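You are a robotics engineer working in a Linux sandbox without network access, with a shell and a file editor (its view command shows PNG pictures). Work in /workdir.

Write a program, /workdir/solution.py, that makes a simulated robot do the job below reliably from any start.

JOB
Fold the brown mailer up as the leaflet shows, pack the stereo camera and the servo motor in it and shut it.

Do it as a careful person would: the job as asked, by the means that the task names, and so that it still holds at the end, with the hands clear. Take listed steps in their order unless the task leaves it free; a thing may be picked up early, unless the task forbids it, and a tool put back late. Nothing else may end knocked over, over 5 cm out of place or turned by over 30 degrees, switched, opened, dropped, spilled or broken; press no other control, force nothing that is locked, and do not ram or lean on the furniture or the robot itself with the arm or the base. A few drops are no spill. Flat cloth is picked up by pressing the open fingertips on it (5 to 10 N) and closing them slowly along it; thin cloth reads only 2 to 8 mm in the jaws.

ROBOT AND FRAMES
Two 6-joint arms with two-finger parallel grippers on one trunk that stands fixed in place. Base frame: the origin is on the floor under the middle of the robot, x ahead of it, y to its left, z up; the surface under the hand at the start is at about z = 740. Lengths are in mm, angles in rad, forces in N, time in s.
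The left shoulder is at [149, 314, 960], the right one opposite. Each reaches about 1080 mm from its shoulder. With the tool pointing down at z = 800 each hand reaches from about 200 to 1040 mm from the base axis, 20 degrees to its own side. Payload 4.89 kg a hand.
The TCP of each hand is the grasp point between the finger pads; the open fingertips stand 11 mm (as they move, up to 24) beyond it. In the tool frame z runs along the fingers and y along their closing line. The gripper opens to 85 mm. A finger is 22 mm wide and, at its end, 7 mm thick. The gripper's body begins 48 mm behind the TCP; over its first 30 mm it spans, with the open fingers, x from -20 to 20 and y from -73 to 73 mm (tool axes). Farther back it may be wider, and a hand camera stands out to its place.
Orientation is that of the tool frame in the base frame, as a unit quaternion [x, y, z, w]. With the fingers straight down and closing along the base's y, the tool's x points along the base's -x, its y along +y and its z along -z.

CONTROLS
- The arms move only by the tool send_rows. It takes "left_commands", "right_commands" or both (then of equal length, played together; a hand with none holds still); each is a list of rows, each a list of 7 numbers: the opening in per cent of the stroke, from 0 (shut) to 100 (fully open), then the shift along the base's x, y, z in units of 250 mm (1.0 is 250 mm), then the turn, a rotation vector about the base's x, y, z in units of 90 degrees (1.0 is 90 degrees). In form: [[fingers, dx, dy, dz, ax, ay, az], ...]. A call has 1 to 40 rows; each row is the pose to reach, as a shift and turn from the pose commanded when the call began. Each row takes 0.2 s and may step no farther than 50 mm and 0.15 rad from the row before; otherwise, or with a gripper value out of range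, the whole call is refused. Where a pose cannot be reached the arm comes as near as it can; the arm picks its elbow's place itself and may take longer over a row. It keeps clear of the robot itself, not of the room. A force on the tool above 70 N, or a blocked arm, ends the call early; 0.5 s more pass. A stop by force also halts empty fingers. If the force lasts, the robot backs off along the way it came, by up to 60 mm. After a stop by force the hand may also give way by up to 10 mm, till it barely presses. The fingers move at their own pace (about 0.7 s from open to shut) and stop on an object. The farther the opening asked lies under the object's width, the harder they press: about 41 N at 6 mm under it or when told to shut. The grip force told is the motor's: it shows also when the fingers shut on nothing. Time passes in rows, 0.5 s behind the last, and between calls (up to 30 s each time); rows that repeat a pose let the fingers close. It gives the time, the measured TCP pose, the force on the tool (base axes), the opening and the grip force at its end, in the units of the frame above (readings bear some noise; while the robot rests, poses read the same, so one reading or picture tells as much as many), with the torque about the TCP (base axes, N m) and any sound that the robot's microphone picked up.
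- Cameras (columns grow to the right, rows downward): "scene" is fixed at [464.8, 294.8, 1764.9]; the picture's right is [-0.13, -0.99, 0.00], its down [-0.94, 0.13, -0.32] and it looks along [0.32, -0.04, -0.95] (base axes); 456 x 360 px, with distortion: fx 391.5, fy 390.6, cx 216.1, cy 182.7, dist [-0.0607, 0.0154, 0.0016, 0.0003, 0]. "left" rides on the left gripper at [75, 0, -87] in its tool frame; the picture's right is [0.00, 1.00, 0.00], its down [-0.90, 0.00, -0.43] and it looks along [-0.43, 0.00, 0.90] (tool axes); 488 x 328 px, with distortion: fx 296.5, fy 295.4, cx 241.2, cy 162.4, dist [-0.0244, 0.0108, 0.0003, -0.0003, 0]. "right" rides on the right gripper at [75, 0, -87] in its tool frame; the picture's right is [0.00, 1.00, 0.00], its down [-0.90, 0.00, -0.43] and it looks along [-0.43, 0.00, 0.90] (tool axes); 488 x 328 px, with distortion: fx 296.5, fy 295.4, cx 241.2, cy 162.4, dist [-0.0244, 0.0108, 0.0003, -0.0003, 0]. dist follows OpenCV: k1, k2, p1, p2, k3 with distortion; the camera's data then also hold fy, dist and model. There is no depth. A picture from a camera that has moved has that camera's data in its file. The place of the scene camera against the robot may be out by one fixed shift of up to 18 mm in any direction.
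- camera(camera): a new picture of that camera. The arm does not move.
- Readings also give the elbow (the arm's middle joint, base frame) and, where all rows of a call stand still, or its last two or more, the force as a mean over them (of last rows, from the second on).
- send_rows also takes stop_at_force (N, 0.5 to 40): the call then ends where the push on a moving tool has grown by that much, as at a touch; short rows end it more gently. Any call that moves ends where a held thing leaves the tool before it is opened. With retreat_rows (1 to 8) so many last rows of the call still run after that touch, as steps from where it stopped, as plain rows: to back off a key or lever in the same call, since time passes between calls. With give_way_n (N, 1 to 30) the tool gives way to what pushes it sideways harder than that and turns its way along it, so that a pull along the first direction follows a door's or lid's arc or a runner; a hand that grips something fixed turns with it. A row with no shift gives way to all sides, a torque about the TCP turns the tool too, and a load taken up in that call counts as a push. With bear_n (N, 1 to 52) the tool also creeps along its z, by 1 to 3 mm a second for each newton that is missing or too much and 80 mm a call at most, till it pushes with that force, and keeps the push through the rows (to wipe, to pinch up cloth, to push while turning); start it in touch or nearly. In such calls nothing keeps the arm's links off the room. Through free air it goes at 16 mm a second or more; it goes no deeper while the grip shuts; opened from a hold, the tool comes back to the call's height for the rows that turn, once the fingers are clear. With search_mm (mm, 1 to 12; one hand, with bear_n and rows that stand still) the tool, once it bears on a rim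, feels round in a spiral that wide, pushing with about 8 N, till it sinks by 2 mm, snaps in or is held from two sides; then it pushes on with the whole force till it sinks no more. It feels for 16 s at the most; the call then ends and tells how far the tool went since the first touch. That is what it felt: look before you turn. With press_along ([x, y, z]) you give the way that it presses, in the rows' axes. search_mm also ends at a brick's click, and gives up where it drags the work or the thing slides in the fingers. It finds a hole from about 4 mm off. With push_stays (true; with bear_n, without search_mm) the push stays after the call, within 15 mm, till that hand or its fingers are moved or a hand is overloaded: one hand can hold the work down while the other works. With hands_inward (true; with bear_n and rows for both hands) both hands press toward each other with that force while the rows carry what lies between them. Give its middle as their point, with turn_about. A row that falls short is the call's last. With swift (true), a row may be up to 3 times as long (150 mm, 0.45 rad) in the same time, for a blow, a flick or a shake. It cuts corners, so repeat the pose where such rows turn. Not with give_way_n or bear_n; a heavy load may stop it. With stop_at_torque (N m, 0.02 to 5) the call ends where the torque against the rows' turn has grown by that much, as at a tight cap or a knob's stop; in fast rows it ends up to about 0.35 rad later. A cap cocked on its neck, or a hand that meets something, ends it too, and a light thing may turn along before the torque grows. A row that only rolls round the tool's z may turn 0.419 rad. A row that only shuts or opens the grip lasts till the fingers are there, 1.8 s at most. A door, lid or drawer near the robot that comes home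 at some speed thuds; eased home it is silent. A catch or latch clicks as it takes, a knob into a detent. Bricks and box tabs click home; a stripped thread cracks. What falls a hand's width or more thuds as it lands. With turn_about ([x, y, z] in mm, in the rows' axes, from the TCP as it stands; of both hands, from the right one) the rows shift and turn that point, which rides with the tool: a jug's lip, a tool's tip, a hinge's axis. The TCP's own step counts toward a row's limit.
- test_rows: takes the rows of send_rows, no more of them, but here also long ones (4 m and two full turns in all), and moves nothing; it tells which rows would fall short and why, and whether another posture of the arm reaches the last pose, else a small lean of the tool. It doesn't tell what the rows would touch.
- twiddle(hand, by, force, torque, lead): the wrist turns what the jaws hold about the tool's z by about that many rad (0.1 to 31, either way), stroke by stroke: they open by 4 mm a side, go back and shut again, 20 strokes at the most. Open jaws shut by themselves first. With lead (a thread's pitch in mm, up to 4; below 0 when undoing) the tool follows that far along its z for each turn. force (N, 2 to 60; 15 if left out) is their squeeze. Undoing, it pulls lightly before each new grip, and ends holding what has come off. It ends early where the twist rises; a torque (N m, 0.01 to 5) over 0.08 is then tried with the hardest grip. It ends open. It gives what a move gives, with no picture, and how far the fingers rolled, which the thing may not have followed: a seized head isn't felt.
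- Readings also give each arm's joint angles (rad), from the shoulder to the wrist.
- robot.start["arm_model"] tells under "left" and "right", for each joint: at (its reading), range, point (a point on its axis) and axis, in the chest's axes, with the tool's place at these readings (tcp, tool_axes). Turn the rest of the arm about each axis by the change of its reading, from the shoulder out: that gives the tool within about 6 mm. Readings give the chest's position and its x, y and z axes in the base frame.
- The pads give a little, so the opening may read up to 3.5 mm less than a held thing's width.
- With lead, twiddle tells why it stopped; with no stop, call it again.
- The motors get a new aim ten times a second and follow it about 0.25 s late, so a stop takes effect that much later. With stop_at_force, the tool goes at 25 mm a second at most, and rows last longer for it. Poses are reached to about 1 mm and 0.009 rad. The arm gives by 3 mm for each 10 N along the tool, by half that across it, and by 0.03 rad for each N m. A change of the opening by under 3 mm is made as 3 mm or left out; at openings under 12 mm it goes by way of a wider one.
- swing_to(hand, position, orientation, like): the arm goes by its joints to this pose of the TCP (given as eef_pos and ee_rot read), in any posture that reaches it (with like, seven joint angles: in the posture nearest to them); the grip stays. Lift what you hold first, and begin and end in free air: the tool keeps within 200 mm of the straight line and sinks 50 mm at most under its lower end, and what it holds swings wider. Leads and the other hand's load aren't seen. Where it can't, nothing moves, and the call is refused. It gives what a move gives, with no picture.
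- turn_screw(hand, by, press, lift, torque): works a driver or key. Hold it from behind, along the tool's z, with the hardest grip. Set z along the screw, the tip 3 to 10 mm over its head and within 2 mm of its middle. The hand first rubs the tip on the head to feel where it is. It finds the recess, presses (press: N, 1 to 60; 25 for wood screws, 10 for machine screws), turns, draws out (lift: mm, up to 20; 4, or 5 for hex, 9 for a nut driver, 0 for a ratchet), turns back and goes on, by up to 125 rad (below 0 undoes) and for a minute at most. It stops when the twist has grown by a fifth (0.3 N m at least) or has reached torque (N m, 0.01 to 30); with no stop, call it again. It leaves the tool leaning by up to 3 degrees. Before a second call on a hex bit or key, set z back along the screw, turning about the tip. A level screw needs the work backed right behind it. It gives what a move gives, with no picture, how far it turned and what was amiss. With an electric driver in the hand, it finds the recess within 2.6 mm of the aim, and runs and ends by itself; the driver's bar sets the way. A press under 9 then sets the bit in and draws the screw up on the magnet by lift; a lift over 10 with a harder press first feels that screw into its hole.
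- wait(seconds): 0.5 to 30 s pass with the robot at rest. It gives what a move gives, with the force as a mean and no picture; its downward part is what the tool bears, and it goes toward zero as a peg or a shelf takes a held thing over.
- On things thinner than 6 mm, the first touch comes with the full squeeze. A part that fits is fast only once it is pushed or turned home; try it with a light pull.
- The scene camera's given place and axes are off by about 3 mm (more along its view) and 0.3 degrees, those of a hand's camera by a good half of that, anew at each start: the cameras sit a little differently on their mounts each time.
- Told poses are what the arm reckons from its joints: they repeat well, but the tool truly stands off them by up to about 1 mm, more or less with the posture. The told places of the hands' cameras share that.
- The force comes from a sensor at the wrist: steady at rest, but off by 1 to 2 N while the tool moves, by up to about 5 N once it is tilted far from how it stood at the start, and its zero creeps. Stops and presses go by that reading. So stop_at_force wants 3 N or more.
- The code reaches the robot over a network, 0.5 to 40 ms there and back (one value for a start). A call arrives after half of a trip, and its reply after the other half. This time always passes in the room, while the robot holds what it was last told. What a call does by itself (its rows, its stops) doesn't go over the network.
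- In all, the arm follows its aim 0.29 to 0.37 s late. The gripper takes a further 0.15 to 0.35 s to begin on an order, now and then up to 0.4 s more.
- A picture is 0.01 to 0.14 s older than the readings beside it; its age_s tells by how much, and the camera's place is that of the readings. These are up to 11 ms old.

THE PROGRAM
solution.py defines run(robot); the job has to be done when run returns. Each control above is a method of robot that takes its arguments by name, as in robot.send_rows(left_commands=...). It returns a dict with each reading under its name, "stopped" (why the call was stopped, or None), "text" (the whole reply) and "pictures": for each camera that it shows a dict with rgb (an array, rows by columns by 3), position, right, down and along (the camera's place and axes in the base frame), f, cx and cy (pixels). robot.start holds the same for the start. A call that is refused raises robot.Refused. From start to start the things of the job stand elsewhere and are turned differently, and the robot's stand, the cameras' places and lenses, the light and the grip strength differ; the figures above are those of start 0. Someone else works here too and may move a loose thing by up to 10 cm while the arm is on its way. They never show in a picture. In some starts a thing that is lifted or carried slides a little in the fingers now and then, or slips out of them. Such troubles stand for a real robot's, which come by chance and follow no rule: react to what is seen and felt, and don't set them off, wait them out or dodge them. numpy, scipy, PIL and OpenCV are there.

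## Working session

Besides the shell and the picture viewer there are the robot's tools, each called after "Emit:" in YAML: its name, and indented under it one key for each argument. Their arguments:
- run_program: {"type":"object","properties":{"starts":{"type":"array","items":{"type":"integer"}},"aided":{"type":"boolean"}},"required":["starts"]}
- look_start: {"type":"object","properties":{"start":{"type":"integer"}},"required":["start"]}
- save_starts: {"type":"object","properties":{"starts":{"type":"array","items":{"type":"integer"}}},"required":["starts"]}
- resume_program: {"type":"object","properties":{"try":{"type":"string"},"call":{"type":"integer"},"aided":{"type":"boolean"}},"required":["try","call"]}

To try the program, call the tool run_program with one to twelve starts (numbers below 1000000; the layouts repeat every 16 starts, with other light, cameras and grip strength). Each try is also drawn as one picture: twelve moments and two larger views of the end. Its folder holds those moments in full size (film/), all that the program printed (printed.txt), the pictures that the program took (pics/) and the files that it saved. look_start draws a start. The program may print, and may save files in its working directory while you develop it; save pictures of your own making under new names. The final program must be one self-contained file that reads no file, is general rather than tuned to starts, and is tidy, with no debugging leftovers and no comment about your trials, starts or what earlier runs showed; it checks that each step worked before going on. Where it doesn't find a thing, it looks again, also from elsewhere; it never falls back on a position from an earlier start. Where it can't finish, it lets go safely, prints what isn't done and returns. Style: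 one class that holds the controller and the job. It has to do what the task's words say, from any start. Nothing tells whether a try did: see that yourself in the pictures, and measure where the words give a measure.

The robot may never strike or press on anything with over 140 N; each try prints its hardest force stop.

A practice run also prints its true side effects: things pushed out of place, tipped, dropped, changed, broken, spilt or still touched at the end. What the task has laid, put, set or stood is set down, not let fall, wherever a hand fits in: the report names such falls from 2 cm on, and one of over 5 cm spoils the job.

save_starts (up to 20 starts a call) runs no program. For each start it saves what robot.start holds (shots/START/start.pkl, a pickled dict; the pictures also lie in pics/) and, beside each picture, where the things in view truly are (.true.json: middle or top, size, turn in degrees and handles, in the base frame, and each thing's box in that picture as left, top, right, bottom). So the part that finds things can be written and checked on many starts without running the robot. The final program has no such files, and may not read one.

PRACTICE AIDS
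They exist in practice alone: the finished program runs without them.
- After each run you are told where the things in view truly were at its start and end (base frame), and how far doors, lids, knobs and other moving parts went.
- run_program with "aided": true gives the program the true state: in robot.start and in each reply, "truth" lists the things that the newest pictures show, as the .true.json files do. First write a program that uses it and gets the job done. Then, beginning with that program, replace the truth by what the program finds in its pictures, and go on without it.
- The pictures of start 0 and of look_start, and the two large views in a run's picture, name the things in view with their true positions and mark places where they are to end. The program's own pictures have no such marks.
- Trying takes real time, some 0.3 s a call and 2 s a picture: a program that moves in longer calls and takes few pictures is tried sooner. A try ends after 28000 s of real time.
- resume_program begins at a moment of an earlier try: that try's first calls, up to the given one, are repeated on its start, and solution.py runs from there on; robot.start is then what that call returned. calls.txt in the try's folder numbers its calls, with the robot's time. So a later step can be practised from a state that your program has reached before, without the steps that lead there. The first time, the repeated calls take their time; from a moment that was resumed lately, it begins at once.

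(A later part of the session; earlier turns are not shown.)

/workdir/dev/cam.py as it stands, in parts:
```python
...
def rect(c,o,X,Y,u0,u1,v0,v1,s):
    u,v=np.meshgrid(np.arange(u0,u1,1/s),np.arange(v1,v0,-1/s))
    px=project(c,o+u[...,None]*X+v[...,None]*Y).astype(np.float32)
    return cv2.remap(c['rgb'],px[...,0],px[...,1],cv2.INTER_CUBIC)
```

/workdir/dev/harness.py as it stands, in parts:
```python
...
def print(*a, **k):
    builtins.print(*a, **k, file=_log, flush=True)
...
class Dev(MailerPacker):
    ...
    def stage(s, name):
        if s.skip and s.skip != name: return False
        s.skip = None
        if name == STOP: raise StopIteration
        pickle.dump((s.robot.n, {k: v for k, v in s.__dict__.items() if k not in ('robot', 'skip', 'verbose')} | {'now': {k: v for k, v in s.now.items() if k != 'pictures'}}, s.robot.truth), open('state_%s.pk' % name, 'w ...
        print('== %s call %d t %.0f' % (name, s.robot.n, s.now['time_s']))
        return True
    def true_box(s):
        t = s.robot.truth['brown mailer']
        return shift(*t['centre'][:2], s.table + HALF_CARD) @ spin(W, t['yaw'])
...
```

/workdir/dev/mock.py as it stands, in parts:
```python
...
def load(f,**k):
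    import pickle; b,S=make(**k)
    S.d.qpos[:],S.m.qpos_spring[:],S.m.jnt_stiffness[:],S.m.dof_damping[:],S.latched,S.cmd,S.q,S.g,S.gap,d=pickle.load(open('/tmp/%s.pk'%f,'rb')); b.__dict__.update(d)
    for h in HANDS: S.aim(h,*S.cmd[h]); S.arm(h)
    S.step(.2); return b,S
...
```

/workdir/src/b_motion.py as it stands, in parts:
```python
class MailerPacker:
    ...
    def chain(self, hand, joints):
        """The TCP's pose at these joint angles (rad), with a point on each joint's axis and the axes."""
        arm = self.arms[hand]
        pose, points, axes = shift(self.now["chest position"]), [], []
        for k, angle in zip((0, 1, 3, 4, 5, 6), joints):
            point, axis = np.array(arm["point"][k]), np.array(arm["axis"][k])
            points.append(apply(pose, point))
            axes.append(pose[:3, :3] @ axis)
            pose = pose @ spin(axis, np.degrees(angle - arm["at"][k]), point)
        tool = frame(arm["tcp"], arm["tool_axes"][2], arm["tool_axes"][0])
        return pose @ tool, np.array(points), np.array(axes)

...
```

View /workdir/pics/m.png

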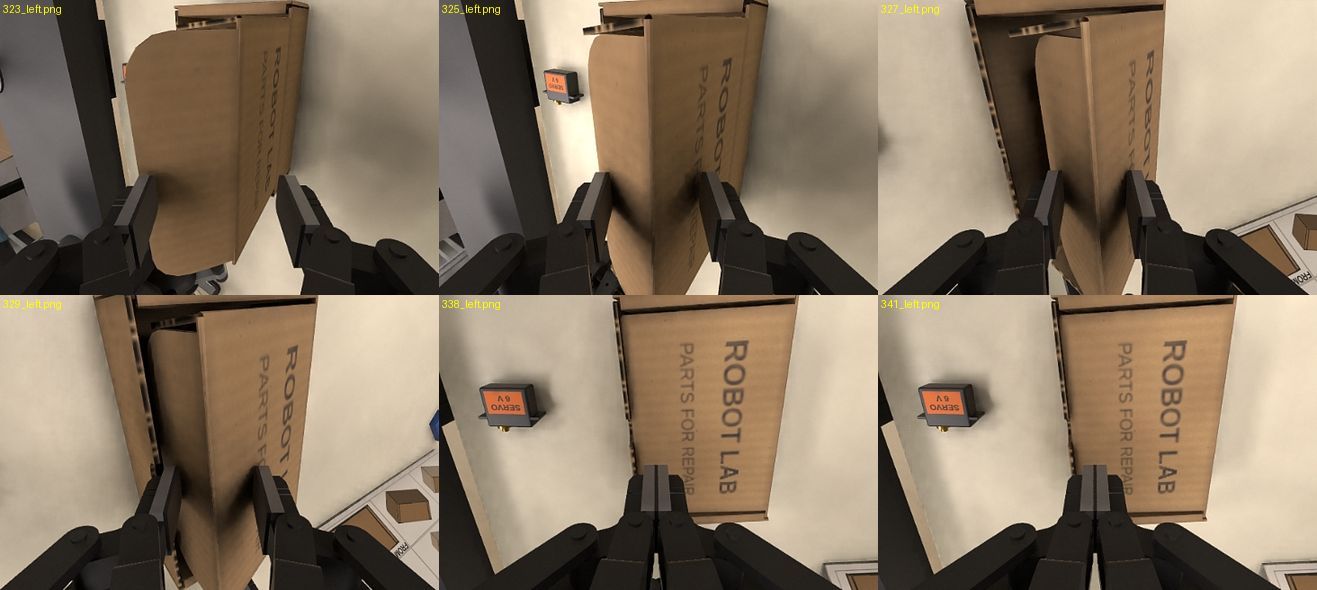

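```bash
cd /workdir && python - <<'E'
import pickle,numpy as np,json,glob,sys,cv2
sys.path.insert(0,'dev'); import cam
np.set_printoptions(precision=2,suppress=True,linewidth=200)
T=[]
for n in range(16):
    s=pickle.load(open(f'shots/{n}/start.pkl','rb')); c=s['pictures']['scene']
    t=json.load(open(glob.glob(f'shots/{n}/pics/*scene.true.json')[0])); t=t.get('things',t) if isinstance(t,dict) else t
    z=[x['centre'][2] for x in t if x['name']=='brown mailer']
    print(n,np.round(s['left_eef_pos']),np.round(s['right_eef_pos']),np.round(c['position']),np.array(c['along']),round(c['f']),c['rgb'].shape[:2],z,s['chest position'])
    c={k:(np.array(v) if isinstance(v,list) else v) for k,v in c.items()}
    im=cam.rect(c,np.array([0,0,740.]),np.array([0,-1.,0]),np.array([1.,0,0]),-900,600,100,1400,.3)
    cv2.putText(im,str(n),(4,16),0,.6,(255,255,0),2); T.append(im)
print(c.keys(), [k for k in s])
cv2.imwrite('pics/m.png',np.vstack([np.hstack(T[i:i+4]) for i in range(0,16,4)])[...,::-1])
E
```

```text
0 [ 422.  548. 1051.] [ 559.  -36. 1075.] [ 465.  295. 1765.] [ 0.32 -0.04 -0.95] 392 (360, 456) [741.0] [0.1, 0.0, 960.0]
1 [ 459.  566. 1080.] [ 560.  -15. 1074.] [ 593.  319. 1765.] [ 0.18  0.04 -0.98] 346 (360, 456) [741.0] [-0.0, 0.0, 960.0]
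2 [ 487.  488. 1025.] [ 560.   -2. 1004.] [ 791.  515. 1752.] [-0.03 -0.17 -0.99] 306 (360, 456) [741.0] [-0.0, -0.1, 960.0]
3 [ 520.  565. 1000.] [ 473.   32. 1005.] [ 516.  526. 1776.] [ 0.21 -0.12 -0.97] 365 (360, 456) [741.0] [-0.1, -0.1, 960.1]
4 [ 696.  385. 1020.] [ 542. -138. 1067.] [ 740.  286. 1730.] [ 0.   -0.19 -0.98] 416 (360, 456) [741.0] [-0.0, 0.2, 960.0]
5 [527. 526. 981.] [ 555.  -79. 1006.] [ 620.  398. 1786.] [ 0.18 -0.04 -0.98] 350 (360, 456) [741.0] [0.0, 0.2, 960.1]
6 [ 548.  242. 1011.] [ 634. -143. 1041.] [ 775.  417. 1651.] [ 0.03 -0.38 -0.93] 458 (360, 456) [741.0] [0.1, -0.1, 959.9]
7 [ 493.  484. 1024.] [ 559.   33. 1021.] [ 841.  548. 1770.] [-0.05 -0.18 -0.98] 288 (360, 456) [741.0] [-0.0, -0.2, 960.0]
8 [ 586.  435. 1022.] [ 608. -110. 1001.] [ 915.  292. 1707.] [-0.17 -0.11 -0.98] 315 (360, 456) [741.0] [0.0, 0.0, 960.0]
9 [ 411.  451. 1065.] [559. -35. 990.] [ 623.  418. 1759.] [ 0.16 -0.07 -0.98] 359 (360, 456) [741.0] [0.1, 0.0, 959.8]
10 [ 423.  485. 1049.] [ 560.  -21. 1040.] [ 677.  511. 1766.] [ 0.07 -0.24 -0.97] 418 (360, 456) [741.0] [-0.1, 0.0, 960.1]
11 [ 524.  327. 1030.] [ 519. -212. 1017.] [ 742.  264. 1749.] [-0.01 -0.13 -0.99] 369 (360, 456) [741.0] [0.1, 0.1, 959.9]
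12 [647. 433. 994.] [ 542. -144. 1057.] [ 745.  322. 1763.] [-0.01 -0.22 -0.98] 405 (360, 456) [741.0] [0.0, 0.0, 960.0]
13 [ 460.  430. 1058.] [560. -14. 987.] [ 622.  359. 1762.] [ 0.16 -0.09 -0.98] 344 (360, 456) [741.0] [0.2, 0.0, 959.8]
14 [ 648.  294. 1015.] [ 544. -132. 1030.] [ 896.  241. 1752.] [-0.18 -0.08 -0.98] 314 (360, 456) [741.0] [0.1, -0.0, 960.0]
15 [ 575.  333. 1053.] [ 546. -130. 1000.] [ 927.  314. 1747.] [-0.09 -0.21 -0.97] 315 (360, 456) [741.0] [0.0, 0.0, 960.0]
dict_keys(['position', 'right', 'down', 'along', 'f', 'cx', 'cy', 'fy', 'dist', 'model', 'age_s', 'rgb']) ['stopped', 'text', 'time_s', 'left_eef_pos', 'left_ee_rot', 'left_force', 'left_torque', 'left_finger_gap', 'left_gripper_force', 'left_joint angles', 'left_elbow', 'right_eef_pos', 'right_ee_rot', 'right_force', 'right_torque', 'right_finger_gap', 'right_gripper_force', 'right_joint angles', 'right_elbow', 'chest position', 'chest axes', 'pictures', 'arm_model']
```

View /workdir/pics/m.png

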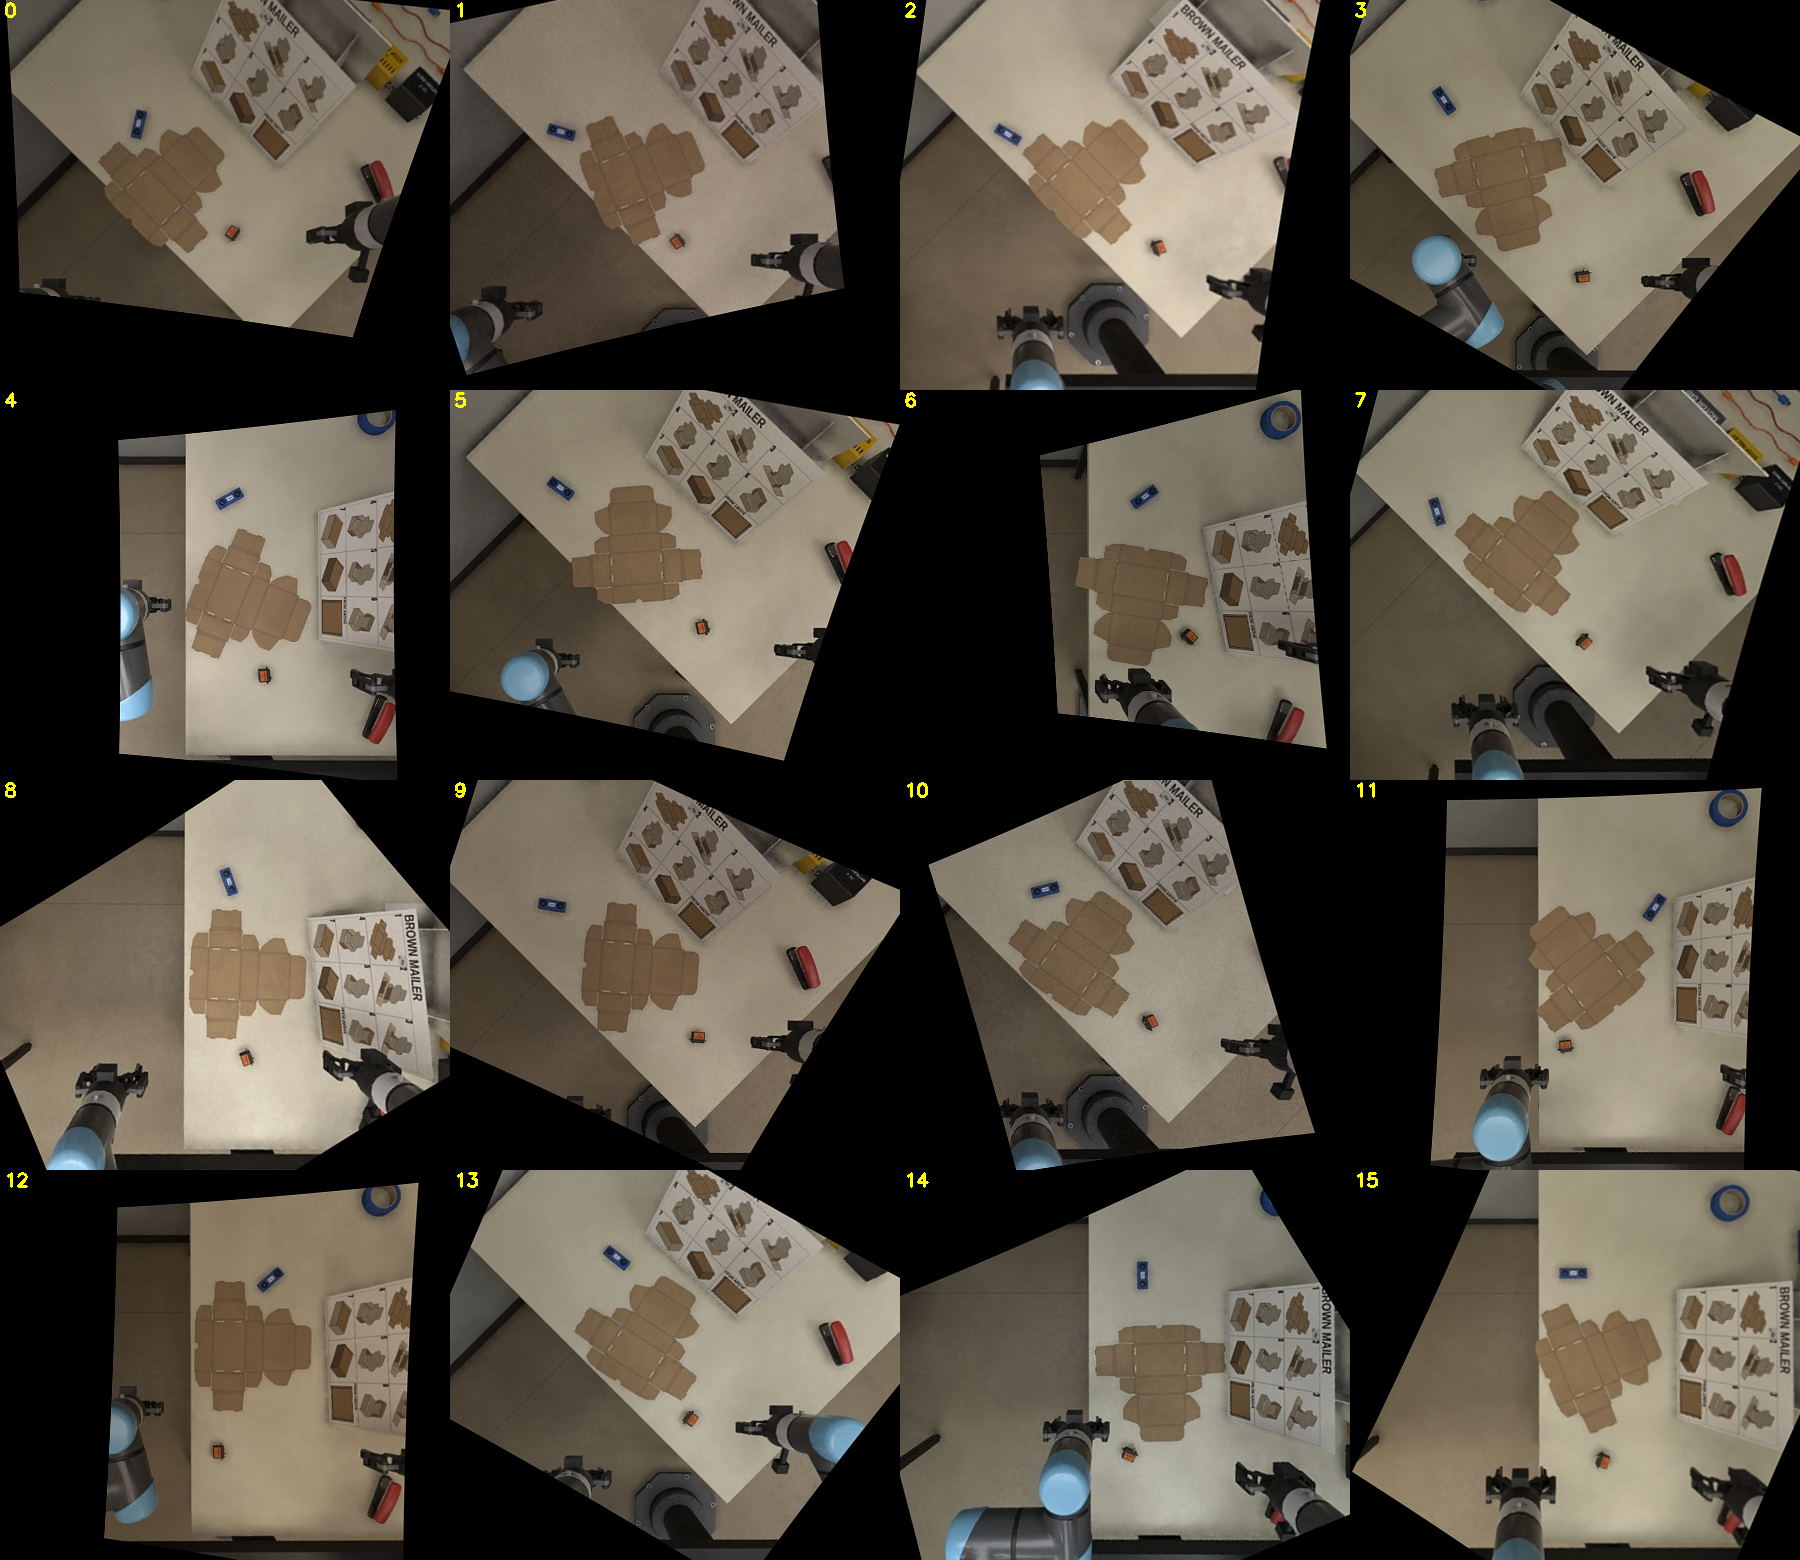

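```bash
cd /workdir; ls src dev; cat src/a_head.py src/b_motion.py
```

```text
dev:
build.py
cam.py
e1.py
e2.py
geom.py
harness.py
last.sh
lib0.py
mock.py
mont.py
pm.sh
s1.py
s2.py
s3.py
s4.py
s5.py
sim.py
t1.py
t2.py
t3.py

src:
a_head.py
b_motion.py
d_fold.py
f_shut.py
"""Folds the brown mailer, packs the stereo camera and the servo motor in it and shuts it.

Lengths are in mm and angles in degrees unless said otherwise.  The mailer's frame has its origin in the
middle of the base panel, u to the mailer's right, v toward the lid and w up.  Points on the card are
given as they lie on the flat blank.  A hand's pose is that of the middle between its fingertips.
"""
import cv2
import numpy as np
from scipy.optimize import least_squares
from scipy.spatial.transform import Rotation

HANDS = ("left", "right")
SIDE = {"left": -1, "right": 1}
OTHER = {"left": "right", "right": "left"}
U, V, W = np.eye(3)
OPEN = 85.0
HALF_CARD = 1.5
FINGER = 6.5


def sin(degrees):
    return np.sin(np.radians(degrees))


def cos(degrees):
    return np.cos(np.radians(degrees))


def unit(vector):
    return np.asarray(vector, float) / np.linalg.norm(vector)


def shift(*vector):
    pose = np.eye(4)
    pose[:3, 3] = np.ravel(vector)
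    return pose


def spin(axis, degrees, about=(0, 0, 0)):
    pose = np.eye(4)
    pose[:3, :3] = cv2.Rodrigues(unit(axis) * np.radians(degrees))[0]
    pose[:3, 3] = about - pose[:3, :3] @ about
    return pose


def frame(origin, along, camera):
    """The hand's pose with the fingers pointing `along` and its camera on the side `camera`."""
    z = unit(along)
    y = unit(np.cross(z, camera))
    pose = shift(origin)
    pose[:3, :3] = np.column_stack([np.cross(y, z), y, z])
    return pose


def apply(pose, points):
    return np.asarray(points, float) @ pose[:3, :3].T + pose[:3, 3]


def turn_between(first, second):
    return Rotation.from_matrix(second[:3, :3] @ first[:3, :3].T).as_rotvec()


def tip_reach(gap):
    """How far the fingertips stand beyond the TCP: they swing forward as the gripper shuts."""
    return 11 + 57.15 * (np.sqrt(1 - (gap / 114.3 - 0.103) ** 2) - 0.767)


def creases():
    """For each panel of the blank: the panel it hangs on, a point on the crease and the crease's axis."""
    table = {"front": (None, -54 * V, -U), "back": (None, 54 * V, U),
             "lid": ("back", 113 * V, U), "tuck": ("lid", 217.5 * V, U)}
    for side, s in SIDE.items():
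        for name, parent, u in (("front ear", "front", 85), ("back ear", "back", 85), ("wing", "lid", 77),
                                ("outer", None, 88), ("top", side + " outer", 147), ("inner", side + " top", 154)):
            table[f"{side} {name}"] = (parent, s * u * U, -s * V)
    return table


CREASES = creases()


def flap(name):
    """Where a flap is best started: a point on its crease, the way to its edge and how far that is."""
    if name == "front":
        return np.array([-42.0, -54, 0]), -V, 58.5
    side, kind = name.split(" ", 1)
    u, v, length = {"back ear": (85, 77, 49.5), "inner": (154, 0, 57), "wing": (77, 177, 49.5)}[kind]
    return np.array([SIDE[side] * u, v, 0.0]), SIDE[side] * U, length


class MailerPacker:
    def __init__(self, robot):
        self.robot = robot
        self.now = dict(robot.start)
        self.arms = robot.start["arm_model"]
        self.aim = {hand: self.measured(hand) for hand in HANDS}
        self.gap = {hand: min(OPEN, self.now[hand + "_finger_gap"]) for hand in HANDS}
        self.table = 740.0
        self.box = np.eye(4)
        self.folds = dict.fromkeys(CREASES, 0.0)
        self.clicks = 0

    # ------------------------------------------------------------------ arms

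    def measured(self, hand):
        pose = shift(self.now[hand + "_eef_pos"])
        pose[:3, :3] = Rotation.from_quat(self.now[hand + "_ee_rot"]).as_matrix()
        return pose

    def tips(self, hand):
        return self.aim[hand] @ shift(tip_reach(self.gap[hand]) * W)

    def force(self, hand):
        return np.array(self.now[hand + "_force"], float)

    def chain(self, hand, joints):
        """The TCP's pose at these joint angles (rad), with a point on each joint's axis and the axes."""
        arm = self.arms[hand]
        pose, points, axes = shift(self.now["chest position"]), [], []
        for k, angle in zip((0, 1, 3, 4, 5, 6), joints):
            point, axis = np.array(arm["point"][k]), np.array(arm["axis"][k])
            points.append(apply(pose, point))
            axes.append(pose[:3, :3] @ axis)
            pose = pose @ spin(axis, np.degrees(angle - arm["at"][k]), point)
        tool = frame(arm["tcp"], arm["tool_axes"][2], arm["tool_axes"][0])
        return pose @ tool, np.array(points), np.array(axes)

    def joints_for(self, hand, tcp):
        """Joint angles for a pose of the TCP in the arm's starting posture, or None where it is out of reach."""
        joints = np.delete(self.arms[hand]["at"], 2).astype(float)
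        for _ in range(40):
            pose, points, axes = self.chain(hand, joints)
            z = pose[:3, 2]
            error = np.r_[(tcp[:3, 3] - pose[:3, 3]) / 300, np.cross(z, tcp[:3, 2])]
            if np.abs(error).max() < 1e-3:
                roll = turn_between(pose, tcp) @ axes[5]
                joints[5] = (joints[5] + roll + np.pi) % (2 * np.pi) - np.pi
                return joints
            slope = np.hstack([np.cross(axes, pose[:3, 3] - points) / 300, axes - np.outer(axes @ z, z)])[:5].T
            step = np.linalg.solve(slope.T @ slope + 1e-4 * np.eye(5), slope.T @ error)
            joints[:5] += step * min(1, 0.35 / np.abs(step).max())
        return None

    def rows_for(self, hand, way, step, turn):
        """Cuts a list of (pose, gap) into short steps of (TCP pose, gap)."""
        last, rows = self.tips(hand), []
        for pose, gap in way:
            move, rotation = pose[:3, 3] - last[:3, 3], turn_between(last, pose)
            swing = 24 * np.linalg.norm(rotation)
            count = int(np.ceil(max(np.linalg.norm(move) / step, (np.linalg.norm(move) + swing) / 36,
                                    np.degrees(np.linalg.norm(rotation)) / turn, 1) - 1e-6))
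            for part in np.arange(1, count + 1) / count:
                row = shift(last[:3, 3] + part * move)
                row[:3, :3] = cv2.Rodrigues(part * rotation)[0] @ last[:3, :3]
                rows.append((row @ shift(-tip_reach(gap) * W), gap))
            last = pose
        return rows

    def move(self, ways, step=36, turn=8, **options):
        """Plays a list of (pose, gap) for one or both hands.  Gives the reason of an early stop, or None."""
        rows = {hand: self.rows_for(hand, way, step, turn) for hand, way in ways.items()}
        for first in range(0, max(map(len, rows.values())), 40):
            count = min(40, max(map(len, rows.values())) - first)
            parts = {hand: [way[min(first + k, len(way) - 1)] for k in range(count)] for hand, way in rows.items()}
            commands = {hand + "_commands": [
                [float(np.clip(100 * gap / OPEN, 0, 100))]
                + ((pose[:3, 3] - self.aim[hand][:3, 3]) / 250).tolist()
                + (turn_between(self.aim[hand], pose) / (np.pi / 2)).tolist() for pose, gap in part]
                for hand, part in parts.items()}
            self.now.update(self.robot.send_rows(**commands, **options))
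            self.clicks += self.now["text"].count("click")
            for hand, part in parts.items():
                self.aim[hand], self.gap[hand] = part[-1]
                if self.now["stopped"] or "out of reach" in self.now["text"]:
                    self.aim[hand] = self.measured(hand)
            if self.now["stopped"]:
                return self.now["stopped"]
        return None

    def grip(self, hand, gap):
        self.move({hand: [(self.tips(hand), gap)] * 4})

    def back_off(self, hand, distance, gap=None):
        self.move({hand: [(self.tips(hand) @ shift(-distance * W), self.gap[hand] if gap is None else gap)]})

    def route(self, hand, goal, gap, via=()):
        """A way through free air over the points `via`; the hand turns as its joints allow."""
        start = self.tips(hand)
        first = np.delete(self.now[hand + "_joint angles"], 2)
        last = self.joints_for(hand, goal @ shift(-tip_reach(gap) * W))
        if last is None:
            raise RuntimeError(f"the {hand} hand can't reach its place")
        corners = np.array([start[:3, 3], *via, goal[:3, 3]])
        lengths = np.r_[0, np.cumsum(np.linalg.norm(np.diff(corners, axis=0), axis=1) + 1e-6)]
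        count = int(max(lengths[-1] / 30, np.abs(last - first).max() / 0.1, 1)) + 1
        way = []
        for part in np.arange(1, count) / count:
            pose = self.chain(hand, first + part * (last - first))[0]
            pose[:3, 3] = [np.interp(part * lengths[-1], lengths, axis) for axis in corners.T]
            way.append((pose, gap))
        return way + [(goal, gap)]

    def travel(self, hand, goal, gap, via=()):
        if self.move({hand: self.route(hand, goal, gap, via)}):
            raise RuntimeError(f"the {hand} hand met something on its way")
```

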